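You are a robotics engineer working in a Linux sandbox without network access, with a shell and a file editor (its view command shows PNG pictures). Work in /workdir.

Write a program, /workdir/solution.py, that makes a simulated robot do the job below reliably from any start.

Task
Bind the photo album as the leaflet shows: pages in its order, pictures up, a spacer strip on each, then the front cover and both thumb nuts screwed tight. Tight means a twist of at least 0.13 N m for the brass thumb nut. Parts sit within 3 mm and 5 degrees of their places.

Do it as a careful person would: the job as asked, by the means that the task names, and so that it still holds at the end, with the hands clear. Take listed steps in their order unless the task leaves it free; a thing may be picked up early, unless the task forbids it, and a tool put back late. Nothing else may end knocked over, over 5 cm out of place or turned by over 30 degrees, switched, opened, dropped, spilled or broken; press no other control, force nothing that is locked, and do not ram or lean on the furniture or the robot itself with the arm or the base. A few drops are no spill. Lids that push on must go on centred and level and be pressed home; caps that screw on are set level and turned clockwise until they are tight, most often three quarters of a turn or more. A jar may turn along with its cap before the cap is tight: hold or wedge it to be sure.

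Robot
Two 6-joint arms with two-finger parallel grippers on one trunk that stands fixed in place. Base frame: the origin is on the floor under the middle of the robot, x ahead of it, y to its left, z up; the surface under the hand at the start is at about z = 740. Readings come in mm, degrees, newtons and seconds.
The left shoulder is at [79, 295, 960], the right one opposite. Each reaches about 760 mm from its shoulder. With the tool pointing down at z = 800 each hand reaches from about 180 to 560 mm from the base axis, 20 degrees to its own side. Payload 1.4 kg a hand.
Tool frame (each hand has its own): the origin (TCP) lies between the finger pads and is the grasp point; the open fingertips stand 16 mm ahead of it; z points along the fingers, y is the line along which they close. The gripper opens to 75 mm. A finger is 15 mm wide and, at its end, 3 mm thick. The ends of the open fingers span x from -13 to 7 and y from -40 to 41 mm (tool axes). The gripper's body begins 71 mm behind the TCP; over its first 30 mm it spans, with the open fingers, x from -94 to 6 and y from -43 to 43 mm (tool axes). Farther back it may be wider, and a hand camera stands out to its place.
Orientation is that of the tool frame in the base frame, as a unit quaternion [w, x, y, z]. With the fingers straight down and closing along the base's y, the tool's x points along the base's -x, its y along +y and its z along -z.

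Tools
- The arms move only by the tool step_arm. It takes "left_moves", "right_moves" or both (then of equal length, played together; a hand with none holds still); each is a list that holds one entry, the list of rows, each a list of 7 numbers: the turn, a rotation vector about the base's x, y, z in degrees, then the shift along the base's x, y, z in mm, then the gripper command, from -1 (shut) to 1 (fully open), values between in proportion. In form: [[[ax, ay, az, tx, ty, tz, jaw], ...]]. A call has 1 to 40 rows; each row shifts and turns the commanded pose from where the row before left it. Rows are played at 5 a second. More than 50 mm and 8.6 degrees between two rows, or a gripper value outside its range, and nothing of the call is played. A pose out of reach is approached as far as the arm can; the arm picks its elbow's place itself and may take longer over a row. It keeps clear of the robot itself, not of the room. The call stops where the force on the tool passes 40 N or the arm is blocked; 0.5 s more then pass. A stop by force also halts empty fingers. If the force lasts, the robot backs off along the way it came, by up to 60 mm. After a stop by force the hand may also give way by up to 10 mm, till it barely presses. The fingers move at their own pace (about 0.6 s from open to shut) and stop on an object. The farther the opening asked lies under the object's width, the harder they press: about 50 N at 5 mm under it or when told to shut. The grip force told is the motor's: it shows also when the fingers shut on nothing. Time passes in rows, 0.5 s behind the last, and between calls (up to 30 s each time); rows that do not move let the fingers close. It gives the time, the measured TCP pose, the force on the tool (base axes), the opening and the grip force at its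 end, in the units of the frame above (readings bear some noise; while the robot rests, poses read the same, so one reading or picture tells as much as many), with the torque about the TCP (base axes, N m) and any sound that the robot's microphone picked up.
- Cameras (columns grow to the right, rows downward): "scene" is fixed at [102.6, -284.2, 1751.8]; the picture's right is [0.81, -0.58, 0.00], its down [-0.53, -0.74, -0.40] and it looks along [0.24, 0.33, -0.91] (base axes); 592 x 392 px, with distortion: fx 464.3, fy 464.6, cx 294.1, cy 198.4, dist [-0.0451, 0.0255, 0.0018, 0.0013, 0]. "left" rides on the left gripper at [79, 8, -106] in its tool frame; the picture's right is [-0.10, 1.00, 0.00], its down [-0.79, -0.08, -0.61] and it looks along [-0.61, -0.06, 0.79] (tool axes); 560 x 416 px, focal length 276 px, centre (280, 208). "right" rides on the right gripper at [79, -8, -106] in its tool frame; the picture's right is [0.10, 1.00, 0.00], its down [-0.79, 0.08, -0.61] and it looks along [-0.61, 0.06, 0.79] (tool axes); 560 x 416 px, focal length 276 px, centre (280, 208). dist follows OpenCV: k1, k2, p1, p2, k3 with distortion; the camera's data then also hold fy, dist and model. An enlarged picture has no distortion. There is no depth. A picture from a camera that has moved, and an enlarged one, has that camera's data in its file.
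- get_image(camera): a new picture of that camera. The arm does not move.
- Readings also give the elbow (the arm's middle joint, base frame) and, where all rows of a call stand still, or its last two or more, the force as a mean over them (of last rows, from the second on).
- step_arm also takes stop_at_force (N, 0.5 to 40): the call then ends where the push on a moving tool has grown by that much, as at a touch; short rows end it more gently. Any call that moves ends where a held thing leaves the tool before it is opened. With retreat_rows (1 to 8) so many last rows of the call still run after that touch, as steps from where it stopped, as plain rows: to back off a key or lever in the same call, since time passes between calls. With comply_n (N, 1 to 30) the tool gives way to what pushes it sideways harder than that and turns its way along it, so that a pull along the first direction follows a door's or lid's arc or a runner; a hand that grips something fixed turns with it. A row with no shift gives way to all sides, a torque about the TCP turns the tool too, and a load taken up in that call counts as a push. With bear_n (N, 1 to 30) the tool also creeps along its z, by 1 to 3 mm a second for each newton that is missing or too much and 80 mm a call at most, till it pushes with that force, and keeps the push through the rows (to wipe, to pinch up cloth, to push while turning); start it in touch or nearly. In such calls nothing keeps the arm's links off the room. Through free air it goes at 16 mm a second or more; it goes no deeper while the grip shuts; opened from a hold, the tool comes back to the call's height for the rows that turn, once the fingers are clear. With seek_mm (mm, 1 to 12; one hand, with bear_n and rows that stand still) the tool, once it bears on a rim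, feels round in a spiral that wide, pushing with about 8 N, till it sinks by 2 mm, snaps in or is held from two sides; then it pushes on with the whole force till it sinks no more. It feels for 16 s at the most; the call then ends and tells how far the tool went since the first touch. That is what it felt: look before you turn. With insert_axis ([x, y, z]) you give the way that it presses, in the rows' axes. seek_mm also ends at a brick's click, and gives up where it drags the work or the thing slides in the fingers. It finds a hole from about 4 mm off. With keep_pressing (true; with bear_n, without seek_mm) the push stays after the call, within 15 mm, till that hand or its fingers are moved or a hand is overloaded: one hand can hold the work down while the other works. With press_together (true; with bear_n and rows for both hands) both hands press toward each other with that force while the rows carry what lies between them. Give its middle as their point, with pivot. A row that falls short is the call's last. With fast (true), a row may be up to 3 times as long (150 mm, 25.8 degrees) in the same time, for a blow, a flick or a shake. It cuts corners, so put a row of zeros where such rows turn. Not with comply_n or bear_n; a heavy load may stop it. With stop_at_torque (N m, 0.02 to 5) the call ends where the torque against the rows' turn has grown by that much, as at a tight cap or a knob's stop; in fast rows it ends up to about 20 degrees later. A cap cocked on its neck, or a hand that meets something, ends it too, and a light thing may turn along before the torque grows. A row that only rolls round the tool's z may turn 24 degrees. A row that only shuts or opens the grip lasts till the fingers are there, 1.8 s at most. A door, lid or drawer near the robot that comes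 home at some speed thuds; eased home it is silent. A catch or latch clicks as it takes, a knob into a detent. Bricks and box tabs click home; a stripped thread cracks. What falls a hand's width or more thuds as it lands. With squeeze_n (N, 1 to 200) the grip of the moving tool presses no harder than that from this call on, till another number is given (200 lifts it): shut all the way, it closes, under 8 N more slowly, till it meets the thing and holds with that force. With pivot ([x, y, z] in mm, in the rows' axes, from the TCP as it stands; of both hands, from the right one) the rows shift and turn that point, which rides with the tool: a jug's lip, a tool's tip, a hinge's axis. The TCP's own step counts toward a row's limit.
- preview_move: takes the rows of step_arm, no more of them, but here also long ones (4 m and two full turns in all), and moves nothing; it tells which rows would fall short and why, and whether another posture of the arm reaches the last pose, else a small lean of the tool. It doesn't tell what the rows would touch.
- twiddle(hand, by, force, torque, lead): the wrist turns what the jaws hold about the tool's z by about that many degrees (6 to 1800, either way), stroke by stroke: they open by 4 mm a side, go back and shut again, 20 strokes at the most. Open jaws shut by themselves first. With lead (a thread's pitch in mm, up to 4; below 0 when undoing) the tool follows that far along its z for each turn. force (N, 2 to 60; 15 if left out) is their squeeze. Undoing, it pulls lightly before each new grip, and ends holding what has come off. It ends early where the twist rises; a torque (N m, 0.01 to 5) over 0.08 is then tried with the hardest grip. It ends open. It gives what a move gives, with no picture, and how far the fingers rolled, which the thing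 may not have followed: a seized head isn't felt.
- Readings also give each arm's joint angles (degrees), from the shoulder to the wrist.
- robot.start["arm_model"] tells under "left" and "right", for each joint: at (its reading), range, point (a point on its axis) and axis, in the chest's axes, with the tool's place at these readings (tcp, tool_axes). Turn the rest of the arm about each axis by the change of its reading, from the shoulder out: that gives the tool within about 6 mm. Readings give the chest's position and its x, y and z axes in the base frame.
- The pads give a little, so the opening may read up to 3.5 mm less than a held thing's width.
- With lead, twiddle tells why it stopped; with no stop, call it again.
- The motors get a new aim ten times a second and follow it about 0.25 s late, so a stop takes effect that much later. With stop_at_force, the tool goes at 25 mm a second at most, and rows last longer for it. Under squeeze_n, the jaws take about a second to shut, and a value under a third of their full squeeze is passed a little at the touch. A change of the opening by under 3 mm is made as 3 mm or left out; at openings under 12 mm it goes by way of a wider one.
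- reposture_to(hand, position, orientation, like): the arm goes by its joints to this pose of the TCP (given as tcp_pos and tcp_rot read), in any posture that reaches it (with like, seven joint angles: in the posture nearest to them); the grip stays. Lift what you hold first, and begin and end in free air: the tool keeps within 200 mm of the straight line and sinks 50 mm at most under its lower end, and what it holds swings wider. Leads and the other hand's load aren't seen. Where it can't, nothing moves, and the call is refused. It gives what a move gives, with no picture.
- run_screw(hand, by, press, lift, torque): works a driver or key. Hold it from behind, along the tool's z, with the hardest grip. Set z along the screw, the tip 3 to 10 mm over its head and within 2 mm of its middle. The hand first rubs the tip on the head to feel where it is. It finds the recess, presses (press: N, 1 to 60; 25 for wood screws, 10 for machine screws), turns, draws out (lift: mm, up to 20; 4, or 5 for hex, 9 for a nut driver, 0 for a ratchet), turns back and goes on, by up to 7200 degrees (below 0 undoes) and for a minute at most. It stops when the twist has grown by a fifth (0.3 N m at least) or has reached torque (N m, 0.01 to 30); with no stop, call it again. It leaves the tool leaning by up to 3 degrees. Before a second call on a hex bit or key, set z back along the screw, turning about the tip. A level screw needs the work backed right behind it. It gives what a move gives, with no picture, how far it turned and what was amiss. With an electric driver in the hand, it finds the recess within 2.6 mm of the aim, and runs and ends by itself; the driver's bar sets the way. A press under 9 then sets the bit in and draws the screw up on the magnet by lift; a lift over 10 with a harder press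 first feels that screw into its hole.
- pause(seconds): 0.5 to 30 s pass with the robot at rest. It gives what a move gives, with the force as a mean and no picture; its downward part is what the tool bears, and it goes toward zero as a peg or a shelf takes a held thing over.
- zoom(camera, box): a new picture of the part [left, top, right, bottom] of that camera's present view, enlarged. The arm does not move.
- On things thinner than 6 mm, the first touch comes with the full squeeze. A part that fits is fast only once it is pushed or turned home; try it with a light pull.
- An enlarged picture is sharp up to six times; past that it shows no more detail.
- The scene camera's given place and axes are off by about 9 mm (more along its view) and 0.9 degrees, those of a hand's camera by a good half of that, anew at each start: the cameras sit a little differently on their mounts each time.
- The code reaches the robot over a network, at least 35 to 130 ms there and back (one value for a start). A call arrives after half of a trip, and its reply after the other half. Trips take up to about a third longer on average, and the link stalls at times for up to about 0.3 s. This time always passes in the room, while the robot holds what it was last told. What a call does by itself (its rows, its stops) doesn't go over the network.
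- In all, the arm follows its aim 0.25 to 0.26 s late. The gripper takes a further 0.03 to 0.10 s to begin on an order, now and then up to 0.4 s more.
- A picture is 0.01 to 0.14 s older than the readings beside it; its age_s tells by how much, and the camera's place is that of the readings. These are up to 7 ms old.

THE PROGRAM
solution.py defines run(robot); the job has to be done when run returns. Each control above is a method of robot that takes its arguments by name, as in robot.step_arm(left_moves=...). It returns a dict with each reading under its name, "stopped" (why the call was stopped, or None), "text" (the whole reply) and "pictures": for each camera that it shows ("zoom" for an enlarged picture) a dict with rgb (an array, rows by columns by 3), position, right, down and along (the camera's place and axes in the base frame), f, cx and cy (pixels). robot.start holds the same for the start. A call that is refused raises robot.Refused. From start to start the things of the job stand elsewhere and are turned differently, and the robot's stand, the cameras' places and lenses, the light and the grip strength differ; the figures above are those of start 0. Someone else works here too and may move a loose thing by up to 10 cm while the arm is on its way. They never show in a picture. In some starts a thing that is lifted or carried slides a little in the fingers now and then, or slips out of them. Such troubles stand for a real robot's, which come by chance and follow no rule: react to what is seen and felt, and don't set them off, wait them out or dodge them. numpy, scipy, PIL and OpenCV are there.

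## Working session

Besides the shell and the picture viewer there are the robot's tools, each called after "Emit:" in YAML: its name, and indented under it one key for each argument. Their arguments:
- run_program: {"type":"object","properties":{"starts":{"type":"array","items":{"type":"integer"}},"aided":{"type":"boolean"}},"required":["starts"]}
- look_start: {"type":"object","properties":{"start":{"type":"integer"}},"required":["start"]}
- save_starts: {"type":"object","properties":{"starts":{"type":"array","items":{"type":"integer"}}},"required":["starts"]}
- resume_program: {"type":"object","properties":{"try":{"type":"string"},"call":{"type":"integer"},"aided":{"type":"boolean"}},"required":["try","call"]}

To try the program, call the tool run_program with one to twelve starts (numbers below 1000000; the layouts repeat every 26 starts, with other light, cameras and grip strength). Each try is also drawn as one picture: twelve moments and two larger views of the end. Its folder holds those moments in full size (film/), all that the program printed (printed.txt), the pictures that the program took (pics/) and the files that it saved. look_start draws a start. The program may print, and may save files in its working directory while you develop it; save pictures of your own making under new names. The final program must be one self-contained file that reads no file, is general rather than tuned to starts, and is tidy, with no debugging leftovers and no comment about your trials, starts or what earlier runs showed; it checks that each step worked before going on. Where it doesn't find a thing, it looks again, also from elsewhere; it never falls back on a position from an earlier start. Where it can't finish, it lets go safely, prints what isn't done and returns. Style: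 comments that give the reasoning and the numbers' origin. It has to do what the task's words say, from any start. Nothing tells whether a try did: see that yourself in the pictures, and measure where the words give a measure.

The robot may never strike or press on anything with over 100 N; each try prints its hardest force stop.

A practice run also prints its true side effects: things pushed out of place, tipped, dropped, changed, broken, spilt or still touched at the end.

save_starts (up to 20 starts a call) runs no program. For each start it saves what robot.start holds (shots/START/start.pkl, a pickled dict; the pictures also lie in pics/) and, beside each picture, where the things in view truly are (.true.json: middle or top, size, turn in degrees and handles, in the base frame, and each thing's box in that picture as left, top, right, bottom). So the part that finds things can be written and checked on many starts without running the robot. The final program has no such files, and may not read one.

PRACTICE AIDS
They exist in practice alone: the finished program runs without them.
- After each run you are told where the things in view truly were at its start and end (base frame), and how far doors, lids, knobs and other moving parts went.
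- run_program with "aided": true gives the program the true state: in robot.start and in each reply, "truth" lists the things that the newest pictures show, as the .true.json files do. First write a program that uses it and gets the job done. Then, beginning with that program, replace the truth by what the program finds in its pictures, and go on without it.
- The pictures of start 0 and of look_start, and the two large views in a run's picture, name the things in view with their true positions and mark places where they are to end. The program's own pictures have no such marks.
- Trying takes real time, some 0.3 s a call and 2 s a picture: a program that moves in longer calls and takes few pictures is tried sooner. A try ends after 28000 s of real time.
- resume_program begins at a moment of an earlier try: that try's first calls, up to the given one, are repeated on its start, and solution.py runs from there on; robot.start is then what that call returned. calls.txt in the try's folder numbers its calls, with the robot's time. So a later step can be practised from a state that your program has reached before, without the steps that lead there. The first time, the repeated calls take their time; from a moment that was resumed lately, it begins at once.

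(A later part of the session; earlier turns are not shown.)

```bash
cd /workdir && cat src/d_arm.py src/f_rig.py
```

```text
# ---------------------------------------------------------------- the arms
# The readings are off by up to two centimetres, mostly through a constant error in each
# joint. Every picture of the board tells where a hand truly is, and the arm's model is
# fitted to all of those. Postures in this program are true joint angles.

JOINTS = [0, 1, 3, 4, 5, 6]         # the third of the seven told joints is fixed
FRICTION = np.array([0.18, 0.6, 0.45, 0.3, 0.33, 0.35])     # degrees a moving joint trails by
LINK_WEIGHTS = np.array([14.4, 9.6, 4.6, 3.9, 6.9])         # N, upper arm to hand, estimated
FLEX = np.array([0, 0.1, 0.1, 0.7, 0.7, 0.7])               # degrees of sag for each N m

# What the model may be off by: its base, the joints' zeros, their flex, the camera's mount.
MODEL_SPREAD = np.array([[20, 20, 10, 0.3, 0.3, 2], [1.5, 1.5, 1.5, 3, 3, 3],
                         [0, 0.1, 0.1, 0.4, 0.4, 0.5], [4, 4, 4, 0.5, 0.5, 0.5]])
FINGERTIPS = np.array([[5.9, -39, 14.4], [5.9, 39, 14.4]])  # as the hand's camera sees them, open


class Arm:
    def __init__(self, start, side):
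        model = start["arm_model"][side]
        chest = from_axes(start["chest position"], start["chest axes"])
        self.side = side
        self.zero, self.limits = np.array(model["at"])[JOINTS], np.array(model["range"])[JOINTS].T
        self.points = apply(chest, np.array(model["point"])[JOINTS])
        self.axes = unit(np.array(model["axis"])[JOINTS] @ chest[:3, :3].T)
        self.tool_at_zero = chest @ from_axes(model["tcp"], model["tool_axes"])
        self.twists = np.zeros((6, 4, 4))
        self.twists[:, :3, :3] = np.cross(np.eye(3), self.axes[:, None])
        self.twists[:, :3, 3] = np.cross(self.points, self.axes)
        self.lens = start["pictures"][side]
        self.errors, self.fixes, self.tip_pixels = np.zeros((4, 6)), [], None
        self.light = 0.0                # sum of its camera's pictures with open fingers
        self.stand = np.eye(4)          # the robot's base in the board's frame
        self.read(start)
        self.told_mount = inv(self.reading) @ told_place(self.lens)
        self.update()
        self.command, self.jaw = self.reading, 75.0     # as last commanded
        self.aim = self.posture         # the posture that this command is meant to give
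        self.heading = np.zeros(6)      # the way each joint went last
        self.droop = np.zeros(6)        # reading less command, friction apart
        self.load = None                # the part in its fingers
        self.load_in_hand = None        # that part's pose from the tool, as the model has the tool
        self.load_in_lens = None        # and from the hand's camera
        self.taken_at = None            # the tool's pose when it gripped that part

    def read(self, reply):
        w, x, y, z = reply[self.side + "_tcp_rot"]
        self.reading = pose(reply[self.side + "_tcp_pos"], Rotation.from_quat([x, y, z, w]).as_matrix())
        self.angles = np.array(reply[self.side + "_joint angles"])[JOINTS]
        self.opening = reply[self.side + "_opening"]
        self.force = np.array(reply[self.side + "_force"])
        self.torque = np.array(reply[self.side + "_torque"])

    def update(self):
        self.base = self.stand @ pose(self.points[0]) @ motion(self.errors[0]) @ pose(-self.points[0])
        self.mount = self.told_mount @ motion(self.errors[3])

    def links(self, q):
        """How each link has moved from the told posture, in the robot's frame."""
        a = np.radians(q - self.zero)[..., None, None]
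        M = np.eye(4) + np.sin(a) * self.twists + (1 - np.cos(a)) * (self.twists @ self.twists)
        for j in range(1, 6):
            M[..., j, :, :] = M[..., j - 1, :, :] @ M[..., j, :, :]
        return M

    def joints(self, M):
        R = M[..., :3, :3]
        return (R @ self.points[..., None])[..., 0] + M[..., :3, 3], (R @ self.axes[..., None])[..., 0]

    def slack(self, q):
        """True less read joint angles."""
        M = self.links(q)
        points, axes = self.joints(M)
        palm = (M[..., 5:, :, :] @ self.tool_at_zero @ [-40, 0, -90, 1])[..., :3]
        middles = np.concatenate([(points[..., 1:5, :] + points[..., 2:, :]) / 2, palm], -2)
        levers = np.cross(middles[..., None, :, :] - points[..., None, :], [0, 0, -1e-3])
        carried = np.triu(np.ones((6, 5)), -1) * LINK_WEIGHTS
        torque = np.einsum("...jla,...ja,jl->...j", levers, axes, carried)
        return self.errors[1] + (FLEX + self.errors[2]) * torque

    @property
    def posture(self):
        return self.angles + self.slack(self.angles)

    def tool(self, q=None):
        """The true pose of the tool in the board's frame."""
        return self.base @ self.links(self.posture if q is None else q)[..., 5, :, :] @ self.tool_at_zero

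    def order(self, q, heading):
        """The pose to command so that joints which go this way come to the posture q."""
        angles = q - self.slack(q - self.errors[1]) + FRICTION * heading - self.droop
        return self.links(angles)[..., 5, :, :] @ self.tool_at_zero

    def solve(self, T, seed=None):
        """Postures for tool poses, and the degrees left to the joints' ends (< 0: no reach)."""
        goal = inv(self.base) @ T
        if seed is None:                # elbow up, turned toward the goal
            d = goal[..., :3, 3] - self.points[0]
            seed = np.zeros(T.shape[:-2] + (6,)) + (0, 35, 75, 45, 90, 0)
            seed[..., 0] = np.degrees(np.arctan2(d[..., 1], d[..., 0])) * self.axes[0, 2]
        q = np.zeros(T.shape[:-2] + (6,)) + seed
        # The elbow is straight at 14 degrees and the wrist locks up at its ends: stay off both.
        low, high = self.limits + self.errors[1] + [[0, 0, 20, 0, 4, 0], [0, 0, 0, 0, -4, 0]]
        for _ in range(30):
            M = self.links(q)
            points, axes = self.joints(M)
            tool = M[..., 5, :, :] @ self.tool_at_zero
            miss = gap(goal, tool) * (1, 1, 1, 3, 3, 3)
            if norm(miss).max() < 0.01:
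                break
            J = np.concatenate([np.radians(np.cross(axes, tool[..., None, :3, 3] - points)), 3 * axes], -1)
            step = np.linalg.solve(J @ np.swapaxes(J, -1, -2) + 0.003 * np.eye(6), J @ miss[..., None])[..., 0]
            q = np.clip(q + step / np.maximum(1, abs(step).max(-1, keepdims=True) / 20), low, high)
        # Near straight, a degree of the elbow is worth about a quarter of the others' reach.
        spare = np.minimum((q - low) / (1, 1, 4, 1, 1, 1), high - q).min(-1)
        return q, np.where(norm(miss) < 0.3, spare, -1.0)

    def learn(self, camera):
        """Fit the model anew, with one more true place of the hand's camera."""
        self.fixes = [fix for fix in self.fixes if abs(fix[0] - self.angles).max() > 2][-60:]
        self.fixes.append((self.angles, camera))
        angles, places = (np.array(part) for part in zip(*self.fixes))

        def misfit(x):
            self.errors = x.reshape(4, 6) * MODEL_SPREAD
            self.update()
            miss = gap(places, self.tool(angles + self.slack(angles)) @ self.mount)
            miss = (miss / (1, 1, 1, 0.2, 0.2, 0.2)).ravel()    # the gears' play, mm and degrees
            if self.tip_pixels is not None:
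                tips = Picture(self.lens, View(self.mount)).project(FINGERTIPS)
                miss = np.r_[miss, (tips - self.tip_pixels).ravel() / 0.7]
            return np.r_[x, miss / (1 + (miss / 3) ** 2) ** 0.25]   # wild ones count for less

        misfit(least_squares(misfit, (self.errors / np.maximum(MODEL_SPREAD, 1e-9)).ravel(),
                             method="lm", ftol=1e-4).x)
        self.aim = self.posture

    def restand(self, change):
        """The board has shifted: in its frame, the arm and all its fixes are moved by this."""
        self.stand = change @ self.stand
        self.fixes = [(angles, change @ camera) for angles, camera in self.fixes]
        self.update()

    def balls(self, q, opening=None):
        """Middles and radii of balls that fill the arm and its load at the postures q."""
        M = self.base @ self.links(q)
        points, axes = self.joints(M)
        tool = M[..., 5, :, :] @ self.tool_at_zero
        hand = hand_balls(self.opening if opening is None else opening)
        if self.load is not None:
            load = body_balls(self.load)
            hand = np.vstack([hand, np.c_[apply(self.load_in_hand, load[:, :3]), load[:, 3]]])
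        wrist = (tool @ [-44, 0, -167, 1])[..., :3]
        shoulder, elbow, cuff = (points[..., j, :] for j in (1, 2, 3))
        limb = [(wrist, 38), (wrist + 22 * axes[..., 4, :], 36), ((wrist + cuff) / 2, 42), (cuff, 48)]
        for t in (0.2, 0.4, 0.6, 0.8, 1):
            limb += [(cuff + t * (elbow - cuff), 55), (shoulder + t * (elbow - shoulder), 50)]
        middles = np.stack([middle for middle, _ in limb], -2)
        fingers = hand[:, :3] @ np.swapaxes(tool[..., :3, :3], -1, -2) + tool[..., None, :3, 3]
        return np.concatenate([middles, fingers], -2), np.r_[[r for _, r in limb], hand[:, 3]]


def told_place(data):
    return from_axes(data["position"], [data["right"], data["down"], data["along"]])


def hand_balls(opening):
    """Rows of x, y, z and radius: wrist, camera with its stalk, rail and fingers."""
    rows = [(-44, 0, z, 31) for z in (-100, -120, -140)]
    rows += [(85, 0, -113, 24), (55, 0, -113, 16), (30, 0, -113, 16), (2, 0, -105, 22), (-80, 0, -95, 22)]
    rows += [(x, y, -73, 16) for x in (-83, -57, -31, -5) for y in (-33, -11, 11, 33)]
    for side in (-1, 1):
        rows += [(x, side * (opening / 2 + y), z, r) for x, y, z, r in (
            (2, 1.5, 13, 3.5), (-4, 1.5, 13, 3.5), (0, 2, 5, 5), (-10, 2, 4, 5), (-1, 3, -7, 7),
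            (-17, 3, -8, 7), (-4, 4, -23, 10), (-26, 4, -23, 10), (-7, 9, -40, 13), (-27, 9, -40, 13),
            (-47, 9, -42, 13), (-9, 18, -56, 15), (-32, 18, -56, 15), (-54, 18, -56, 15), (-74, 18, -58, 15))]
    return np.array(rows, float)


def body_balls(body):
    """Balls of the body's thickness, at most 20 mm apart, over its first piece."""
    low, high = body.spans()[0]
    r = (high[2] - low[2]) / 2
    X = corners(*(np.linspace(low[k] + r, high[k] - r, int((high[k] - low[k]) / 20) + 2) for k in (0, 1)),
                [low[2] + r])
    return np.c_[X, np.full(len(X), r)]


# ---------------------------------------------------------------- looking and moving

LEVERS = np.array([8, 8, 6, 4, 3, 2])       # about how many mm a degree of each joint moves the hand
CREEP = 1.5     # mm a row at which the soft joints no longer overshoot
BERTH = 30      # mm: at about this distance the robot holds one arm off the other

# Where the hands have no business: the table, the leaflet's place behind the board, and
# what stands on the table beside the board.
KEEP_OUT = (Body("surroundings", np.eye(4)).box((-900, 900), (-900, 900), (0, TABLE_Z))
            .box((190, 900), (-900, 900), (0, 900)).box((250, 900), (-900, 900), (0, 1500))
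            .box((-900, 900), (-900, -450), (0, 840)).box((-900, 900), (360, 900), (0, 800)))


class Trouble(Exception):
    """A step cannot go on as planned."""


class Lost(Trouble):
    """A part is not where it was, on the table or in the hand."""


class Path:
    """Rows for one arm, built from postures."""

    def __init__(self, arm):
        self.arm, self.rows = arm, []
        self.aim, self.heading, self.command, self.jaw = arm.aim, arm.heading, arm.command, arm.jaw

    def row(self, command):
        step = gap(command, self.command)
        parts = int(max(norm(step[:3]) / 49, norm(step[3:]) / 8.5)) + 1     # a row's limits
        # The robot keeps 0.1 mm and 0.01 degrees of a row; the rest goes into the next one.
        way, spin = (step[:3] / parts).round(1), (step[3:] / parts).round(2)
        self.rows += [[*spin.tolist(), *way.tolist(), self.jaw / 37.5 - 1]] * parts
        self.command = pose(self.command[:3, 3] + parts * way, turn(*parts * spin) @ self.command)

    def to(self, q, pace=35, heading=None):
        """Go by the joints, `pace` mm a row, each joint commanded ahead by its friction."""
        change = q - self.aim
        if heading is None:
            heading = np.where(abs(change) > 0.1, np.sign(change), self.heading)
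        count = int(max(norm(change * LEVERS) / pace, norm(change) / 7.5)) + 1
        for command in self.arm.order(np.linspace(self.aim, q, count + 1)[1:], heading):
            self.row(command)
        self.aim, self.heading = q, heading
        return self

    def line(self, T, pace=15, heading=None):
        """Take the tool to the pose T along a straight line."""
        start = self.arm.tool(self.aim)
        way = gap(T, start)
        for part in np.linspace(0, 1, int(norm(way) / 12) + 2)[1:]:
            step = pose(start[:3, 3] + part * way[:3], turn(*part * way[3:]) @ start)
            self.to(self.arm.solve(step, self.aim)[0], pace, heading)
        return self

    def along(self, way, pace=15, heading=None):
        return self.line(pose(way) @ self.arm.tool(self.aim), pace, heading)

    def run_up(self, q, way):
        """Come to q with every joint already moving as it will to go on by `way`.

        Friction and the gears' play then lie on the same side each time, so the hand lands
        within half a millimetre of its last landing and goes on without a sideways jump.
        """
        change = q - self.arm.solve(pose(-np.asarray(way)) @ self.arm.tool(q), q)[0]
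        heading = np.where(change > -0.15, 1, -1)
        back = q - heading * np.maximum(abs(change), 0.5 + 2 * FRICTION)
        return self.to(back, 15).rest(1).to((back + q) / 2, 4, heading).to(q, CREEP, heading).rest(1)

    def grip(self, opening):
        self.jaw = float(opening)
        return self.rest(1)

    def rest(self, rows):
        for _ in range(rows):
            self.row(self.command)
        return self


class Rig:
    """The robot with what it knows of the table."""

    def __init__(self, robot):
        self.robot = robot
        self.left, self.right = self.arms = [Arm(robot.start, side) for side in ("left", "right")]
        self.board, self.album = make_board(), make_album()
        self.scene = [self.board, self.album]
        self.trunk = make_trunk()
        self.taught = False         # whether the arms' models have been fitted from all sides
        self.rng = np.random.default_rng(0)

    def other(self, arm):
        return self.left if arm is self.right else self.right

    def in_view(self):
        """All that can hide something; a thing in a hand is put where that hand has it."""
        loads = [arm.load for arm in self.arms if arm.load is not None]
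        return self.scene + loads

    # -------- pictures

    def shoot(self, arm, view, points=None, other_view=None):
        """A picture from a hand's camera, enlarged round the points, with the robot blanked out."""
        if points is None:
            data = self.robot.get_image(camera=arm.side)["pictures"][arm.side]
        else:
            whole = Picture(arm.lens, view)
            u = np.clip(whole.project(points), 0, whole.size)
            # Past 4 pixels to the mm a picture shows rounded edges that the models lack.
            least = max(1 / 6, whole.f / (4 * norm(points.mean(0) - view.T[:3, 3])))
            half = whole.size / 2 * np.clip((np.ptp(u, axis=0) / whole.size).max(), least, 1)
            middle = np.clip((u.min(0) + u.max(0)) / 2, half, whole.size - half)
            box = [float(edge) for edge in (*(middle - half), *(middle + half))]
            data = self.robot.zoom(camera=arm.side, box=box)["pictures"]["zoom"]
        picture, other = Picture(data, view), self.other(arm)
        for each, own in ((arm, view), (other, other_view)):
            tool = each.tool() if own is None else own.T @ inv(each.mount)
            margin = 6 if each.tip_pixels is None else 3 if own is None else 1
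            picture.hide([apply(tool, X) for X in hand_shape(each.opening)], margin)
        cube = corners(*[(-0.7, 0.7)] * 3)
        picture.hide([middle + r * cube for middle, r in zip(*other.balls(other.posture)) if r > 20], 0)
        return picture

    def place_camera(self, picture, known):
        """Fit a wide picture's view to the board: from where it is expected, else by the back cover."""
        view, expected = picture.view, picture.view.T
        guesses = itertools.chain([(expected, (3, 3, 3, 0.7, 0.7, 0.7), None)] * known,
                                  ((inv(board) @ expected, (4, 4, 12, 3, 3, 2), shift(z=JIG_Z))
                                   for board in list(guess_boards(picture))),
                                  [(expected, (8, 8, 8, 3, 3, 3), None)])
        best = 0.62, expected       # true fits find 80 % of the edges or more, false ones about half
        for view.T, spread, pivot in guesses:
            share = fit([picture], [self.board, self.album], [Freedom(view, spread, pivot)], self.in_view())[0]
            if share > best[0]:
                best = share, view.T
            if share > 0.8:
                break
        view.T = best[1]
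        return view.T is not expected

    def fix(self, arm):
        """Find a hand's true place from a wide picture of the board, and return the picture."""
        expected = arm.tool() @ arm.mount
        picture = self.shoot(arm, View(expected))
        known = len(arm.fixes) > 2
        if arm.opening > 74.5:
            arm.light = arm.light + picture.rgb.max(-1).astype(np.float32)
            arm.tip_pixels = find_fingertips(arm) if known else None
        if self.place_camera(picture, known):
            # A taught arm errs by under 4 mm and half a degree; more means that the board has slid.
            miss = gap(picture.view.T, expected)
            if self.taught and (norm(miss[:2]) > 4.5 or abs(miss[5]) > 0.6):
                note("! board slid", miss)
                change = level_motion(picture.view.T, expected)
                self.trunk.T = change @ self.trunk.T
                for each in self.arms:
                    each.restand(change)
            arm.learn(picture.view.T)
        return picture

    # -------- room to move

    def room(self, arm, q, ignore=(), opening=None, others=None):
        """The least distance from the arm at the postures q to anything else."""
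        middles, radii = arm.balls(np.atleast_2d(q), opening)
        X, r = middles.reshape(-1, 3), np.tile(radii, len(middles))
        least = np.full(len(X), 60.0)
        for body in [KEEP_OUT, self.trunk] + [b for b in self.scene if b not in ignore]:
            spans, Y = np.array(body.spans()), apply(inv(body.T), X)
            near = norm(Y - np.clip(Y, spans.min((0, 1)), spans.max((0, 1)))) - r < least
            least[near] = np.minimum(least[near], body.distance(X[near]) - r[near])
        other = self.other(arm)
        for posture in [other.posture] if others is None else others:
            Y, s = other.balls(posture)
            least = np.minimum(least, (cdist(X, Y) - s).min(1) - r - BERTH)
        shoulder = norm(middles - apply(arm.base, arm.points[1])) - radii - 65
        return np.minimum(least.reshape(len(middles), -1).min(1), shoulder[:, radii < 50].min(1))

    def route(self, arm, goal, margin):
        """Postures that lead to the goal: straight if that is free, else by one or two more."""
        ends = np.array([arm.aim, goal])
        tight = self.room(arm, ends)

        def length(a, b):
            return norm((a - b) * LEVERS)

        def free(a, b):
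            q = np.linspace(a, b, int(length(a, b) / 15) + 2)
            # Close to its ends a way need not have more room than they have.
            needed = np.minimum(margin, (tight - 1 + 0.05 * length(q[:, None], ends)).min(1))
            return all((self.room(arm, q[k::3]) >= needed[k::3]).all() for k in range(min(3, len(q))))

        if free(*ends):
            return [goal]
        rng = self.rng
        for _ in range(4):
            seeds = ends[0] + np.clip(rng.uniform(-0.3, 1.3, (150, 1)), 0, 1) * (ends[1] - ends[0])
            tools = arm.tool(seeds)
            for T in tools:
                T[:3, :3] = (turn(*rng.normal(0, 14, 3)) @ T)[:3, :3]
                T[:3, 3] += rng.uniform((-110, -50, 0), (20, 50, 200))
            q, reach = arm.solve(tools, seeds)
            q = q[reach > 1]
            q = q[self.room(arm, q) > margin + 5]
            q = q[np.argsort(length(q[:, None], ends).sum(1))[:50]]
            first, last = ([via for via in q if free(end, via)] for end in ends)
            pairs = sorted(itertools.product(first, last),
                           key=lambda p: length(ends[0], p[0]) + length(*p) + length(p[1], goal))
            for a, b in pairs[:100]:
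                if free(a, b):
                    return [a, b, goal]
        raise Trouble(f"no free way for the {arm.side} arm")

    def viewpoint(self, arm, points, direction, distance, others=None, margin=25):
        """A posture whose camera has the points in clear view from about that direction."""
        rng, count, target = self.rng, 2000, points.mean(0)
        lens = Picture(arm.lens, View(np.eye(4)))
        back = unit(unit(direction) + rng.normal(0, 0.3, (count, 3)) * rng.uniform(0, 1, (count, 1)))
        far = distance * rng.uniform(1, 1.4, count)
        # The fingers fill the picture from row 160 down, so the target goes above them.
        ahead = lens.rays(rng.uniform((130, 55), (430, 125), (count, 2)))

        def triad(a, b):
            b = unit(np.cross(a, b))
            return np.stack([a, b, np.cross(a, b)], -1)

        cameras = np.tile(np.eye(4), (count, 1, 1))
        cameras[:, :3, :3] = triad(-back, rng.normal(size=(count, 3))) @ np.swapaxes(triad(ahead, (1, 0, 0)), 1, 2)
        cameras[:, :3, 3] = target + far[:, None] * back
        x = (points - cameras[:, None, :3, 3]) @ cameras[:, :3, :3]
        u = lens.f * x[..., :2] / x[..., 2:] + lens.centre
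        unseen = ((u < 12) | (u > (548, 160))).any(-1)
        other = self.other(arm)
        middles, radii = other.balls(other.posture if others is None else others[0])
        sight = unit(cameras[:, None, :3, 3] - points)
        for middle, r in zip(middles[radii > 6], radii[radii > 6]):
            depth = np.maximum(0, (sight * (middle - points)).sum(-1))
            unseen |= norm(middle - points) ** 2 - depth ** 2 < r * r
        q, reach = arm.solve(cameras @ inv(arm.mount))
        too_flat = np.maximum(0, 0.85 * unit(direction)[2] - back[:, 2])     # flat parts show edge on
        cost = (3 * unseen.mean(1) + 2 * norm(back - unit(direction)) + 6 * too_flat + far / distance
                + norm((q - arm.aim) * LEVERS) / 2000)
        order = [k for k in np.argsort(cost) if reach[k] > 3]
        for batch in np.array_split(order, len(order) // 40 + 1) if order else ():
            roomy = self.room(arm, q[batch], opening=75, others=others and others + [other.posture]) > margin
            if roomy.any():
                return q[batch[roomy.argmax()]]
        raise Trouble(f"no place for the {arm.side} camera to look from")

    # -------- moves

    def play(self, path, **options):
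        """Play a path's rows. Returns why the robot stopped or fell short, or None."""
        arm = path.arm
        for first in range(0, len(path.rows), 40):
            rows = path.rows[first:first + 40]
            reply = self.robot.step_arm(**{arm.side + "_moves": [rows]}, **options)
            self.take(reply)
            if reply["stopped"] or "out of reach" in reply["text"]:
                note("! short", [line for line in reply["text"].splitlines() if "row" in line])
                # Either way the robot's next rows count from where the hand has got to.
                arm.command, arm.aim, arm.jaw = arm.reading, arm.posture, 37.5 * (rows[-1][6] + 1)
                return reply["stopped"] or "it cannot go as far"
        arm.command, arm.aim, arm.heading, arm.jaw = path.command, path.aim, path.heading, path.jaw
        return None

    def take(self, reply):
        for arm in self.arms:
            arm.read(reply)
            if arm.load is not None:
                arm.load.T = arm.tool() @ arm.load_in_hand

    def do(self, path, **options):
        arm, stopped = path.arm, self.play(path, **options)
        if arm.load is not None and arm.opening < 0.4 * arm.load.width:
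            raise Lost(f"the {arm.load.name} has left the fingers")
        if stopped:
            raise Trouble(f"the {arm.side} arm stopped: {stopped}")

    def insist(self, arm, deeds):
        """Try one way after another to do something; after a mishap the hand is raised first."""
        for deed in deeds[:-1]:
            try:
                return deed()
            except Lost:
                raise
            except Trouble as why:
                print(f"Trying again, as {why}.")
                self.play(Path(arm).along((0, 0, 25), 5))
        return deeds[-1]()

    def reach(self, arm, T, seed=None):
        q, spare = arm.solve(T, seed)
        if np.min(spare) < 0:
            raise Trouble(f"a place is out of the {arm.side} arm's reach")
        return q

    def rest_posture(self, arm, place=(260, 450, 1040)):
        """High up on the arm's own side, fingers down."""
        side = 1 if arm is self.left else -1
        return arm.solve(arm.stand @ pose(np.multiply(place, (1, side, 1)), DOWN))[0]

    def park(self, arm):
        path = Path(arm)
        for q in self.route(arm, self.rest_posture(arm), 15):
            path.to(q, 50)
        self.do(path.rest(2))

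    def with_room(self, arm, plan):
        """Make a plan for an arm; where there is none, have the other arm step aside first."""
        try:
            return plan()
        except Trouble:
            self.park(self.other(arm))
            return plan()

    def travel(self, arm, goal, margin=15, way=None):
        """Go to a posture through free air; with `way`, end in a run-up for going on so."""
        before = goal if way is None else arm.solve(pose(-np.asarray(way)) @ arm.tool(goal), goal)[0]
        if self.room(arm, goal)[0] < min(margin, self.room(arm, goal, others=[])[0]):
            self.park(self.other(arm))
        path = Path(arm)
        for q in self.with_room(arm, lambda: self.route(arm, before, margin)):
            path.to(q, 35 if arm.load else 50)
        self.do(path.rest(2) if way is None else path.run_up(goal, way))
        if way is not None:
            lag = np.clip(arm.posture - goal, -1, 1)
            arm.droop, arm.aim = arm.droop + lag, goal + lag

    def look(self, arm, points, direction, distance, others=None, margin=25):
        """Take an empty hand to where it sees the points, and return its wide picture."""
        def go():
            goal = self.with_room(arm, lambda: self.viewpoint(arm, points, direction, distance, others, margin))
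            self.travel(arm, goal, margin - 8)
            # A joint that is commanded ahead creeps on, so the lead is taken off for a steady view.
            self.do(Path(arm).to(arm.posture, heading=np.zeros(6)).grip(75).rest(2))

        self.insist(arm, [go] * 3)
        return self.fix(arm)
```

```bash
cd /workdir && cat src/e_find.py src/g_survey.py src/h_take.py; cat dev/harness.py dev/full.py dev/L dev/R dev/lib.py dev/ed.py
```

```text
# ---------------------------------------------------------------- finding things without a guess

def find_fingertips(arm):
    """Pixels of the open fingertips: over several views only the fingers stay dark."""
    tips = []
    for u, v in Picture(arm.lens, View(arm.told_mount)).project(FINGERTIPS).astype(int):
        patch = cv2.resize(arm.light[v - 35:v + 45, u - 45:u + 45], None, fx=4, fy=4,
                           interpolation=cv2.INTER_CUBIC)
        dark = patch < 0.55 * np.percentile(patch, 2) + 0.45 * np.median(patch)
        finger = blobs(dark, 1)[0]
        end = finger[finger[:, 1] < finger[:, 1].min() + 14]
        tips.append((end.mean(0) - 1.5) / 4 + (u - 45, v - 35))
    return np.array(tips)


def blobs(mask, least):
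    """The pixels (column, row) of a mask's connected patches, largest first."""
    _, labels, stats, _ = cv2.connectedComponentsWithStats(mask.astype(np.uint8))
    areas = stats[:, cv2.CC_STAT_AREA]
    return [np.argwhere(labels == k)[:, ::-1] for k in np.argsort(-areas) if k and areas[k] >= least]


def rectangle(X):
    """Middle, short side, long side and the long side's heading of the rectangle round X."""
    middle, (a, b), angle = cv2.minAreaRect(X[:, :2].astype(np.float32))
    return np.array(middle), min(a, b), max(a, b), angle + 90 * (b > a)


def guess_boards(picture):
    """Poses that the board may have, going by blue patches of the back cover's size."""
    hue = tone(cv2.GaussianBlur(picture.rgb, (0, 0), 1))[..., 2]
    for limit in (-0.5, -0.9, -0.1, -1.3, 0.3):     # the light may have a warm or a cold cast
        for blob in blobs(hue < limit, 400):
            middle, short, long, heading = rectangle(picture.on_level(blob, JIG_Z + 3))
            if abs(np.log([short / 106, long / 150])).max() < 0.35:
                yield shift(*middle) @ turn(z=heading % 180 - 90)       # the racks are on the right


def guess_places(picture, part, level, area, scene, cast_of_light):
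    """Poses, best first, at which a part may be lying flat on this level within the area.

    The picture is redrawn from above at 2 mm a cell. Cells count for the part where they
    are more like it than like what is known to be there; the part's shape is slid over them.
    """
    low, high = area.min(0), area.max(0)
    cells = np.stack(np.meshgrid(np.arange(low[0], high[0], 2.0), np.arange(low[1], high[1], 2.0),
                                 level + part.thickness, indexing="ij"), -1)[:, :, 0]
    u = picture.project(cells)
    shown = picture.shows(u)
    columns, rows = u[shown].round().astype(int).T
    seen = tone(cv2.GaussianBlur(picture.rgb, (0, 0), 0.8)[rows, columns]) - cast_of_light
    known = cast([b for b in scene if b is not part], picture.view.T[:3, 3], picture.rays(u[shown]))[1]
    looks = tone([COLOURS[part.colour]] + [GLARE] * (part.colour == "brass"))

    def unlike(a, b):       # shade may darken a thing a lot, but little brightens it
        d = a - b
        return np.hypot(norm(d[..., 1:]), np.where(d[..., 0] > 0, 1.5, 0.6) * d[..., 0])

    votes = np.zeros(shown.shape, np.float32)
    votes[shown] = np.clip(4 * (unlike(seen, known) - unlike(seen[:, None], looks).min(1)), 0, 1)
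    span = part.spans()[0]
    middle, half = span.mean(0), np.ptp(span, axis=0)[:2] / 2
    n = int(norm(half) / 2) + 4
    around = 2.0 * np.moveaxis(np.mgrid[-n:n + 1, -n:n + 1], 0, -1)
    headings, scores = [0] if part.rods else range(0, 180, 5), []
    for heading in headings:
        beyond = norm(around) - half[0] if part.rods else (abs(around @ turn(z=heading)[:2, :2]) - half).max(-1)
        inside, rim = beyond < 0, (beyond > 2) & (beyond < 8)
        scores.append(cv2.filter2D(votes, -1, inside / inside.sum() - rim / rim.sum(), borderType=cv2.BORDER_CONSTANT))
    score, which = np.max(scores, 0), np.argmax(scores, 0)
    for _ in range(10):
        at = np.unravel_index(score.argmax(), score.shape)
        if score[at] < 0.3:
            return
        yield shift(*cells[at][:2], level) @ turn(z=headings[which[at]]) @ shift(*-middle[:2])
        score[(abs((cells - cells[at])[..., :2] @ turn(z=headings[which[at]])[:2, :2]) < 1.6 * half).all(-1)] = 0


def settle(part, scene):
    """Let a part down onto what lies under it: the lowest plane that clears all of that."""
    low, high = part.spans()[0]
    middle = (low + high) / 2 * (1, 1, 0)
    sole = corners(np.linspace(low[0], high[0], 28), np.linspace(low[1], high[1], 7), [0]) - middle
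    sole = sole[norm(sole) <= high[0]] if part.rods else sole
    flat = shift(*apply(part.T, middle)[:2]) @ turn(z=heading_of(part.T))
    far_above = apply(flat, (0, 0, 5e4))
    ground = np.maximum(TABLE_Z, 5e4 - cast(scene, far_above, unit(apply(flat, sole + (0, 0, MAT_Z)) - far_above))[0])
    a, b, z = linprog([0, 0, 1], -(sole + (0, 0, 1)), -ground, bounds=[(-1, 1), (-1, 1), (0, None)]).x
    part.T = flat @ shift(z=z) @ turn(*np.degrees(np.arctan([b, -a]))) @ pose(-middle)


def find_leaflet(picture):
    """The pose at which the leaflet's rim has white paper inside and wall or table outside."""
    def rim(margin):
        y, z = np.linspace(-210, 210, 40), np.linspace(0, 297, 30)
        return np.vstack([corners([0], y, (-margin, 297 + margin)), corners([0], (-210 - margin, 210 + margin), z)])

    # Wood and wall are yellowish, so the paper stands out best in the blue channel.
    blue = cv2.GaussianBlur(np.log(picture.rgb[..., 2] + np.float32(12)), (0, 0), 1)
    rims = np.array([rim(margin) for margin in (-3, -6, 3, 9)])

    def misfit(place):
        u = picture.project(apply(leaflet_pose(*place), rims)).astype(np.float32)
        level = cv2.remap(blue, u, None, cv2.INTER_LINEAR)
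        return -(np.clip(level[:2] - level[2:], -0.4, 0.4) * picture.shows(u).all(0)).sum()

    behind_the_board = [(140, 300), (-250, 250), (734, 764), (-30, 30)]
    best = min((differential_evolution(misfit, behind_the_board, popsize=40, seed=seed, polish=False)
                for seed in range(4)), key=lambda result: result.fun)
    return leaflet_pose(*best.x)


# ---------------------------------------------------------------- taking stock

JIG = corners((-60, 60), (-80, 80), [JIG_Z])
RACKS = corners((-150, 90), (-335, -195), [850])
TRAY = corners((-165, 70), (70, 270), [RAIL_Z])             # strips and nuts
BOARD = corners((-260, 200), (-430, 400), [MAT_Z])          # with the table round it
BEHIND = corners((200, 350), (-300, 300), (750, 1010))      # where the leaflet stands

# Views from unlike sides teach the arms' models and show all the parts.
TOURS = dict(left=((JIG, (-0.5, 0.4, 1)), (TRAY, (-0.6, 0, 1)), (JIG, (0, 0.8, 1)),
                   (TRAY, (-0.2, -0.3, 1)), (JIG, (-1, 0.2, 0.8)), (TRAY, (-0.2, 0.3, 1))),
             right=((JIG, (-0.4, -0.5, 1)), (JIG, (-1, -0.3, 0.9)), (JIG, (0.2, -0.6, 1)),
                    (RACKS, (-0.3, 0.5, 1)), (RACKS, (-0.6, 0, 1)), (RACKS, (-0.2, -0.5, 1))))
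IN_RACK = (2, 0.3, 0.3, 2, 0.5, 0.2)        # how a sheet may stand off in its slot


def around(part, margin):
    """The corners of a box round a part."""
    low, high = part.spans()[0]
    return apply(part.T, corners(*zip(low - margin, high + margin)))


class Survey(Rig):
    def __init__(self, robot):
        super().__init__(robot)
        self.sheets, self.spacers, self.nuts = {}, [], []

    def find_board(self):
        """Look for the board from high up, where nothing on the table can be in the way."""
        arm = self.left
        self.do(Path(self.right).to(self.rest_posture(self.right)))
        for y, z, lean in ((140, 1080, 20), (40, 1060, 20), (280, 1100, 26), (140, 1060, 32), (140, 1040, 10)):
            self.do(Path(arm).to(self.reach(arm, shift(330, y, z) @ turn(z=-20) @ turn(y=-lean) @ DOWN)).rest(3))
            told = arm.tool() @ arm.mount
            picture = self.shoot(arm, View(told))
            if self.place_camera(picture, False):
                arm.stand = level_motion(picture.view.T, told)
                return arm.learn(picture.view.T)
        raise Trouble("the board with the back cover is not to be seen")

    def take_stock(self):
        unnamed = [make_sheet("pink", shift(x, y, 762) @ turn(x=-91.5) @ shift(z=-1)) for x, y in SLOTS]
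        self.scene += unnamed
        self.find_board()
        pictures = []
        for arm in self.arms:
            for points, direction in TOURS[arm.side]:
                if not self.right.fixes:
                    self.trunk.T = self.right.stand = self.left.base
                    self.right.update()
                # An arm keeps a wide berth till its model has been taught.
                pictures.append(self.look(arm, points, direction, 300, margin=35 if len(arm.fixes) > 2 else 55))
                if points is TRAY:
                    self.spacers += self.spot(arm, pictures[-1], make_spacer, [RAIL_Z], 5 - len(self.spacers))
                    self.nuts += self.spot(arm, pictures[-1], make_nut, [MAT_Z], 2 - len(self.nuts))
        self.name_sheets(unnamed, pictures)
        self.taught = True

    def spot(self, arm, wide, make, levels, count):
        """Add to the scene up to `count` parts of a kind that a hand sees lying at such heights."""
        mat = self.tone_at([wide], corners(range(-175, 120, 12), range(-370, 285, 12), [MAT_Z]))
        light = 0 if mat is None else mat - tone(COLOURS["mat"])
        found = []
        for level in levels if count > 0 else ():
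            for T in guess_places(wide, make(np.eye(4)), level, BOARD, self.in_view(), light):
                part = make(T)
                settle(part, self.scene)
                if abs(part.T[2, 3] - level) > 7:       # nothing there to lie on: a shaded wall
                    continue
                if fit([wide], [part], [Freedom(part, (2, 2, 0.3, 0.3, 0.3, 2))], self.in_view())[0] < 0.35:
                    continue
                close = self.shoot(arm, wide.view, around(part, 10))
                share = fit([close], [part], [Freedom(part, (1, 1, 0.3, 0.3, 0.3, 1))], self.in_view())[0]
                note("spot", part.name, part.T[:3, 3], round(heading_of(part.T)), round(share, 2))
                if share > 0.6:
                    found.append(part)
                    self.scene.append(part)
                    if len(found) == count:
                        return found
        return found

    def tone_at(self, pictures, points):
        """The typical tone that the pictures have at these points where nothing hides them."""
        found = []
        for picture in pictures:
            eye, u = picture.view.T[:3, 3], picture.project(points)
            depth = cast(self.in_view(), eye, unit(points - eye))[0]
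            columns, rows = u[picture.shows(u) & (depth > norm(points - eye) - 0.5)].round().astype(int).T
            found.append(tone(picture.rgb[rows, columns]))
        found = np.vstack(found)
        return np.median(found, 0) if len(found) > 5 else None

    def name_sheets(self, unnamed, pictures):
        """Tell the sheets in the racks apart by the colour of their backs."""
        back = corners(range(-40, 41, 10), range(-130, -60, 10), [0])
        for sheet, direction in itertools.product(unnamed, ((-0.4, -0.6, 1), (0, -0.4, 1), None)):
            if self.tone_at(pictures, apply(sheet.T, back)) is None:
                if direction is None:
                    raise Trouble("the back of a sheet in the racks is not to be seen")
                pictures.append(self.look(self.right, apply(sheet.T, back), direction, 250))
        seen = np.array([self.tone_at(pictures, apply(sheet.T, back)) for sheet in unnamed])
        names = PAGE_COLOURS + ("navy",)
        unlike = cdist(seen[:, 1:], tone([COLOURS[name] for name in names])[:, 1:], "sqeuclidean")
        self.sheets = {names[k]: make_sheet(names[k], unnamed[slot].T)
                       for slot, k in zip(*linear_sum_assignment(unlike))}
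        self.scene = [body for body in self.scene if body not in unnamed] + list(self.sheets.values())
        for sheet in self.sheets.values():
            fit(pictures[:-4:-1], [sheet], [Freedom(sheet, IN_RACK)], self.scene)

    def read_leaflet(self):
        """The pages' colours in the leaflet's order."""
        target = BEHIND
        for arm, side in ((self.left, 0.15), (self.left, 0.35), (self.right, -0.15), (self.right, -0.35)):
            wide = self.look(arm, target, (-1, side, 0.5), 450)
            leaflet = make_leaflet(find_leaflet(wide))
            fit([wide], [leaflet], [Freedom(leaflet, (4, 4, 4, 1, 1, 1))], self.scene, coarse=False)
            target = apply(leaflet.T, corners([0], (-210, 210), (100, 297)))
            order = self.order_in(self.shoot(arm, wide.view, target), leaflet)
            note("leaflet", leaflet.T[:3, 3], round(heading_of(leaflet.T), 1), order)
            if order:
                self.scene.append(leaflet)
                return order
        raise Trouble("the leaflet cannot be read")

    def order_in(self, picture, leaflet):
        """Read the hue of the punched margin in each drawing of a page; None if one is unclear.

        The steps stand five in a row, in cells of 80.4 by 86.2 mm; every second adds a page.
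        """
        margin = (0, 185.5, 227) + np.linspace(-1, 1, 9)[:, None] * (0, -4.5, 9)      # in cell 1
        paper = corners([0], range(-190, -20, 10), [282])                             # beside the title
        patches = [margin - (0, 80.4 * (cell % 5), 86.2 * (cell // 5)) for cell in range(1, 10, 2)]
        tones = [self.tone_at([picture], apply(leaflet.T, X)) for X in patches + [paper]]
        if any(t is None for t in tones):
            return None
        hues = (np.array(tones[:-1]) - tones[-1])[:, 1:]
        unlike = cdist(unit(hues), unit(tone([COLOURS[name] for name in PAGE_COLOURS])[:, 1:]))
        steps, colours = linear_sum_assignment(unlike ** 2)
        if norm(hues).min() < 0.35 or unlike[steps, colours].max() > 0.45:
            return None
        return [PAGE_COLOURS[k] for k in colours]


# ---------------------------------------------------------------- picking up

DESCENT = (0, 0, -12)
NUT_HEADING = -30   # of the hand that sets a nut on: the other one then sees between its fingers
LEANS = range(14, 45, 6)    # a hand reaches farther the more its fingers point away from the robot


# How parts stand from the back cover when their holes meet the tips of the posts.

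def on_tips(slope):
    return shift(z=POST_HEIGHT) @ turn(x=-slope)


def nut_on_tip(x):
    return shift(x, 0, POST_HEIGHT) @ turn(z=NUT_HEADING)


# Poses of the tool from the parts. The fingertips stand 16 mm ahead of the tool's origin.

def sheet_grip(lean):
    """By the faces, 17 mm in from the free end."""
    return shift(-20, -122, 2) @ turn(x=90) @ turn(y=-lean) @ DOWN


def strip_grip(lean, ahead):
    """Across the middle, the strip this far ahead of the tool's origin."""
    return shift(z=1.5) @ turn(y=-lean) @ DOWN @ shift(1, 0, -ahead)


def nut_grip(lean, heading=0):
    """By the upper 8 mm, so that the fingertips stay off the cover when the nut is home."""
    return shift(z=NUT_HEIGHT / 2) @ turn(z=heading) @ turn(y=-lean) @ DOWN @ shift(1.5, 0, -14 - lean / 25)


def in_slot(sheet):
    """A sheet's pose when stood upright in its slot, where it cannot jam, and its way out.

    From the farther racks that way slants toward the robot, so the elbow need not straighten.
    """
    middle = apply(sheet.T, (0, 0, sheet.thickness / 2))
    return pose(middle, turn(x=-90)) @ shift(z=-sheet.thickness / 2), np.array([-16 * (middle[0] > 0), 0, 48])


class Picker(Survey):
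    def choose(self, arm, plans, ignore):
        """The first plan for whose tool poses the arm has ample reach and room, or else the best."""
        q, spare = arm.solve(np.concatenate(list(plans.values())))
        room = self.room(arm, q, ignore, 35, [])
        worst = np.minimum(np.where(spare < 0, -99, spare), room + 4).reshape(len(plans), -1).min(1)
        if worst.max() < 0:
            raise Trouble(f"the {arm.side} hand has no reach or no room for a grip")
        return list(plans)[np.argmax(worst > min(worst.max() - 1, 4))]

    def hover(self, arm, T, way=DESCENT):
        """Go to a tool pose. Returns a picture from there, and how the arm's model errs there."""
        self.travel(arm, self.reach(arm, T), way=way)
        if arm.jaw < 75:
            self.do(Path(arm).grip(75))
        wide = self.fix(arm)
        return wide, arm.tool() @ arm.mount @ inv(wide.view.T)

    def lift(self, arm, part, error, squeeze, way):
        """Shut the fingers on a part and raise it, if their opening shows that it is there."""
        self.do(Path(arm).grip(0).rest(4), squeeze_n=squeeze)
        note("opening", part.name, arm.opening)
        if not 0.5 * part.width < arm.opening < part.width + 5:
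            self.do(Path(arm).grip(min(75, arm.opening + 20)).rest(2).along(way))
            raise Lost(f"the {part.name} is not between the fingers")
        self.scene.remove(part)
        arm.load, arm.load_in_hand, arm.taken_at = part, inv(arm.tool()) @ error @ part.T, arm.tool()
        arm.load_in_lens = inv(arm.mount) @ arm.load_in_hand
        if self.play(Path(arm).along(way, 8)) and arm.tool()[2, 3] < arm.taken_at[2, 3] + 12:
            self.let_go(arm, inv(error) @ arm.taken_at @ arm.load_in_hand)
            self.do(Path(arm).grip(min(75, arm.opening + 25)).rest(2).along(way))
            raise Trouble(f"the {part.name} does not come up")

    def let_go(self, arm, place):
        part, arm.load = arm.load, None
        part.T = place
        self.scene.append(part)

    def plan_sheet(self, sheet):
        """A grip for a sheet, and the least slope at which it can be held to the posts.

        The flatter it is, the better it slides on, but the wrist has to stay above the
        sheets that are still in the racks.
        """
        arm, (upright, out) = self.right, in_slot(sheet)
        plans = [(sheet_grip(lean), slope) for slope in range(16, 35) for lean in (22, 16, 28, 34, 40)]
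        poses = [T @ grip for grip, slope in plans for T in
                 (upright, pose(out) @ upright, *(shift(z=z) @ self.album.T @ on_tips(slope) for z in (-4, 25)))]
        q, spare = arm.solve(np.array(poses))
        good = ((spare > 3) & (self.room(arm, q, [sheet], 30, []) > 3)).reshape(-1, 4).all(1)
        if not good.any():
            raise Trouble(f"there is no way to bring the {sheet.name} to the posts")
        return plans[good.argmax()]

    def take_sheet(self, sheet, grip):
        arm, (upright, out) = self.right, in_slot(sheet)
        wide, error = self.hover(arm, pose(out) @ upright @ grip, -out / 4)
        share = fit([wide], [sheet], [Freedom(sheet, IN_RACK)], self.in_view())[0]
        note("in rack", round(share, 2), gap(sheet.T, upright))
        if share < 0.4:
            raise Trouble(f"the {sheet.name} is not to be seen in its rack")
        sheet.T = in_slot(sheet)[0]
        self.do(Path(arm).grip(38).line(error @ sheet.T @ grip, 7).rest(1))
        self.lift(arm, sheet, error, 30, out)

    def confirm(self, arm, view, part):
        """Look closely at a part under the hand: it may have been moved since it was last seen."""
        close = self.shoot(arm, view, around(part, 12))
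        if fit([close], [part], [Freedom(part, (2, 2, 0.3, 0.3, 0.3, 2 * (not part.rods)))], self.in_view())[0] < 0.55:
            raise Lost(f"the {part.name} is no longer where it was")

    def take_spacer(self, spacer):
        arm = self.left
        if not -115 < heading_of(spacer.T) < 65:        # the wrist's range; both ends are alike
            spacer.T = spacer.T @ turn(z=180)
        # On the rails the fingers can reach past the strip; elsewhere they just touch the ground.
        tips = apply(spacer.T, corners((-8, 8), (-20, -12, 12, 20), [-5]))
        raised = all(body.distance(tips).min() > 0 for body in self.scene + [KEEP_OUT])
        places = [shift(z=z) @ T for T in (spacer.T, self.album.T @ shift(z=35)) for z in (3, 40)]
        grips = {lean: strip_grip(lean, 11.5 if raised else 14) for lean in (*range(10, 46, 5), 5, 0)}
        grip = grips[self.choose(arm, {lean: places @ grip for lean, grip in grips.items()}, [spacer, self.album])]
        wide, error = self.hover(arm, shift(z=40) @ spacer.T @ grip)
        self.confirm(arm, wide.view, spacer)
        self.do(Path(arm).grip(42).line(error @ spacer.T @ grip, 8))
        self.lift(arm, spacer, error, 15, (0, 0, 40))

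    def take_nut(self, nut, x):
        arm = self.left
        nut.T = nut.T @ turn(z=-heading_of(nut.T))
        heading, lean = self.choose(arm, {
            (heading, lean): [shift(z=z) @ T @ nut_grip(lean) for z in (0, 35)
                              for T in (nut.T @ turn(z=heading), self.album.T @ nut_on_tip(x))]
            for lean in LEANS for heading in (-30, 0, -60, 30, -90, 60, 90)}, [nut, self.album])
        nut.T, grip = nut.T @ turn(z=heading), nut_grip(lean)
        wide, error = self.hover(arm, shift(z=45) @ nut.T @ grip)
        self.confirm(arm, wide.view, nut)
        self.do(Path(arm).grip(42).line(error @ shift(z=3) @ nut.T @ grip, 5).rest(1))
        # The pads are narrow and the nut is round, so the last millimetres are steered by sight.
        for near_enough in (1.5, 1.5, 1.8, 2.1, 2.4, 2.7, 3):
            view = View(inv(error) @ arm.tool() @ arm.mount)
            close = self.shoot(arm, view, around(nut, 8))
            if fit([close], [nut], [Freedom(view, (2, 2, 2, 0, 0, 0))], self.in_view())[0] < 0.5:
                self.do(Path(arm).along((0, 0, 40)))
                raise Lost("the thumb nut is no longer where it was")
            miss = gap(view.T @ inv(arm.mount), nut.T @ grip)[:3]
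            error = arm.tool() @ arm.mount @ inv(view.T)
            note("  grip miss", miss)
            if norm(miss) < near_enough:
                break
            self.do(Path(arm).along(-miss, CREEP).rest(1))
        self.lift(arm, nut, error, 20, (0, 0, 45))

    def search_for(self, make, near, levels):
        """Look for one more strip or nut, first round a place, then all over the board."""
        near = corners((-70, 70), (-70, 70), [MAT_Z]) + (*near[:2], 0)
        for points, direction in ((near, (-0.2, 0.2, 1)), (TRAY, (-0.5, 0, 1)), (near, (0.2, -0.3, 1)),
                                  (TRAY, (0.1, 0.4, 1)), (JIG, (-0.3, 0, 1)), (JIG, (0.3, 0.3, 1))):
            for part in self.spot(self.left, self.look(self.left, points, direction, 320), make, levels, 1):
                return part
        raise Trouble(f"no further {make(np.eye(4)).name} is to be found")
import lib,os
from lib import *
class Count:
    def __init__(s,r,n=0):s.r=r;s.n=n;s.start=r.start;s.Refused=r.Refused;s.last=None
    def __getattr__(s,k):
        f=getattr(s.r,k)
        def g(**kw):
            s.n+=1;s.last=f(**kw)
            for l in s.last['text'].splitlines():
                if 'sound' in l or 'heard' in l:print('! call',s.n,l[:120])
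            return s.last
        return g
S=dict(job=None,quiet=False,k=0)
_fit=lib.fit
def fit(pictures,bodies,freedoms,scene,*a,**kw):
    T0=[f.things[0].T for f in freedoms];r=_fit(pictures,bodies,freedoms,scene,*a,**kw);n=S['job'].robot.n;S['k']+=1
    os.makedirs('o',exist_ok=True)
    for i,p in enumerate(pictures[:2]):cv2.imwrite(f'o/{n:04d}_{S["k"]}{"ab"[i]}.jpg',overlay(p,bodies,scene)[...,::-1])
    if S.get('keep'):S['rec'].append(pickle.loads(pickle.dumps((n,[(cv2.imencode('.png',p.rgb)[1],p.f,p.centre,p.view.T,cv2.imencode('.png',p.hidden)[1]) for p in pictures],bodies,scene))))
    with open('fits.txt','a') as o:print(n,S['k'],[b.name for b in bodies],r,*[gap(f.things[0].T,t) for f,t in zip(freedoms,T0)],file=o)
    return r
lib.fit=fit
def begin(robot,cls):
    S['job']=j=cls(Count(robot));return j
def snap(j,name,**extra):
    r=j.robot;j.robot=None;pickle.dump((j.__dict__,r.start,r.n,extra),open(f'{name}.pkl','wb'));j.robot=r;print('SNAP',name,r.n)
def load(robot,cls,path):
    d,st,n,extra=pickle.load(open('/workdir/runs/'+path+'.pkl','rb'));c=Count(robot,n);c.start=st;j=cls(c);j.__dict__.update(d);j.robot=c;S['job']=j;return j,extra
def truth(j,word):
    return [(t['name'][:6],t.get('centre'),t.get('yaw'),t.get('tilt'),t.get('foot_top_z')) for t in j.robot.get_image(camera='scene')['truth'] if word in t['name']]
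def keep(p,name):cv2.imwrite(f'{name}.png',p.rgb[...,::-1])

def unrec(path):
    out=[]
    for n,ps,bodies,scene in pickle.load(open('/workdir/runs/'+path+'/rec.pkl','rb')):
        P=[]
        for im,f,c,T,h in ps:
            p=Picture(dict(rgb=cv2.imdecode(im,1),f=f,cx=c[0]+.5,cy=c[1]+.5),View(T));p.hidden=cv2.imdecode(h,0);P.append(p)
        out.append((n,P,bodies,scene))
    return out
def guarded(f):
    def run(robot):
        S['rec']=[]
        import contextlib,traceback
        with open('log.txt','w') as o:
            try:
                with contextlib.redirect_stdout(o):f(robot)
            except Exception as e:traceback.print_exc(file=o);print('FAILED',repr(e))
        pickle.dump(S['rec'],open('rec.pkl','wb'))
    return run

def tstate(j):
    A=None;out=[]
    T=j.robot.get_image(camera='scene').get('truth',[])
    return ' '.join(f"{t['name'].replace('album ','')[:6]}{[int(c) for c in t['centre']]}/{t['tilt']}" for t in T if any(w in t['name'] for w in('page','spacer','cover','nut')))
def full(robot,frm=None,upto=99):
    """whole job with snapshots after each step; frm='RUN/k' resumes"""
    if frm:
        j,x=load(robot,Binder,frm);k0=x['k'];order=x['order']
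        j.take_stock=lambda:None;j.read_leaflet=lambda:order
        steps=j.plan();del j.take_stock,j.read_leaflet
    else:
        j=begin(robot,Binder);steps=j.plan();k0=0;order=[n.split()[1] for n,_ in steps[:10:2]];print(order);snap(j,'0',k=0,order=order)
    for k in range(k0,min(upto,len(steps))):
        print('==',k,steps[k][0],j.robot.n);steps[k][1]();snap(j,str(k+1),k=k+1,order=order)
    if upto>14:
        for a in j.arms:j.stand_clear(a)
        print('DONE')
    return j
import sys; sys.path.insert(0,'/workdir/dev')
from harness import *
@guarded
def run(robot): full(robot)
#!/bin/bash
# compact log view
grep -v -e SNAP -e '^spot' /workdir/runs/$1/log.txt | sed -E 's/ +/ /g; s/\[ /[/g; s/ \]/]/g; s/([^0-9])0\./\1./g' | cut -c1-170
#!/bin/bash
# anomalies of a batch
cd /workdir
for r in $(ls runs | grep ^$1); do echo "#### $r $(grep -c '^==' runs/$r/log.txt) steps, calls: $(grep SNAP runs/$r/log.txt | awk '{printf "%d ",$3-p;p=$3}')"; dev/L $r | grep -e '^Looking' -e 'Trying again' -e 'tight \[' -e '^lib\.' -e 'Error' -e DONE -e '! ' | cut -c1-150 | tail -${2:-14}; done
# development view of the program: all parts in one namespace
import glob as _g
for _f in sorted(_g.glob('/workdir/src/[a-z]_*.py')): exec(compile(open(_f).read(),_f,'exec'))
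import pickle,time
note=print
np.set_printoptions(precision=2,suppress=True,linewidth=170)
def overlay(pic,bodies,scene,S=1.5,mask=True):
    im=pic.rgb.copy()
    im=cv2.resize(im,None,fx=S,fy=S,interpolation=cv2.INTER_CUBIC)
    if mask:
        cs,_=cv2.findContours(cv2.resize(pic.hidden,im.shape[1::-1]),cv2.RETR_LIST,cv2.CHAIN_APPROX_NONE);cv2.drawContours(im,cs,-1,(0,200,255),1)
    if bodies:
        e=Edges(pic,bodies,scene)
        if len(e.u):
            o,w=e.candidates(3);ok=((abs(o)<1.3)&(w>0)).any(1)
            for u,k,t in zip(e.u,ok,e.telling):cv2.circle(im,tuple(np.round(((u+.5)*S-.5)*8).astype(int)),7,(0,255,0) if k else(255,0,0) if t else (255,160,160),-1,cv2.LINE_AA,3)
    return im
def sheet(ims,cols,f='/workdir/v/a.png',size=None):
    if size:ims=[cv2.resize(i,size,interpolation=cv2.INTER_AREA) for i in ims]
    h=max(i.shape[0] for i in ims);w=max(i.shape[1] for i in ims);M=np.zeros((h*-(-len(ims)//cols),w*cols,3),np.uint8)
    for k,i in enumerate(ims):M[k//cols*h:k//cols*h+i.shape[0],k%cols*w:k%cols*w+i.shape[1]]=i
    cv2.imwrite(f,M[...,::-1])
def sub(f,a,b):
    import glob
    f=glob.glob(f'/workdir/src/{f}_*.py')[0] if len(f)==1 else f
    s=open(f).read();assert s.count(a)==1,(f,s.count(a),a);open(f,'w').write(s.replace(a,b))
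def cut(f,a,b,new):
    """replace from a up to (not including) b; b None = end"""
    import glob
    f=glob.glob(f'/workdir/src/{f}_*.py')[0]
    s=open(f).read();i=s.index(a);j=len(s) if b is None else s.index(b,i+1);open(f,'w').write(s[:i]+new+s[j:])
```

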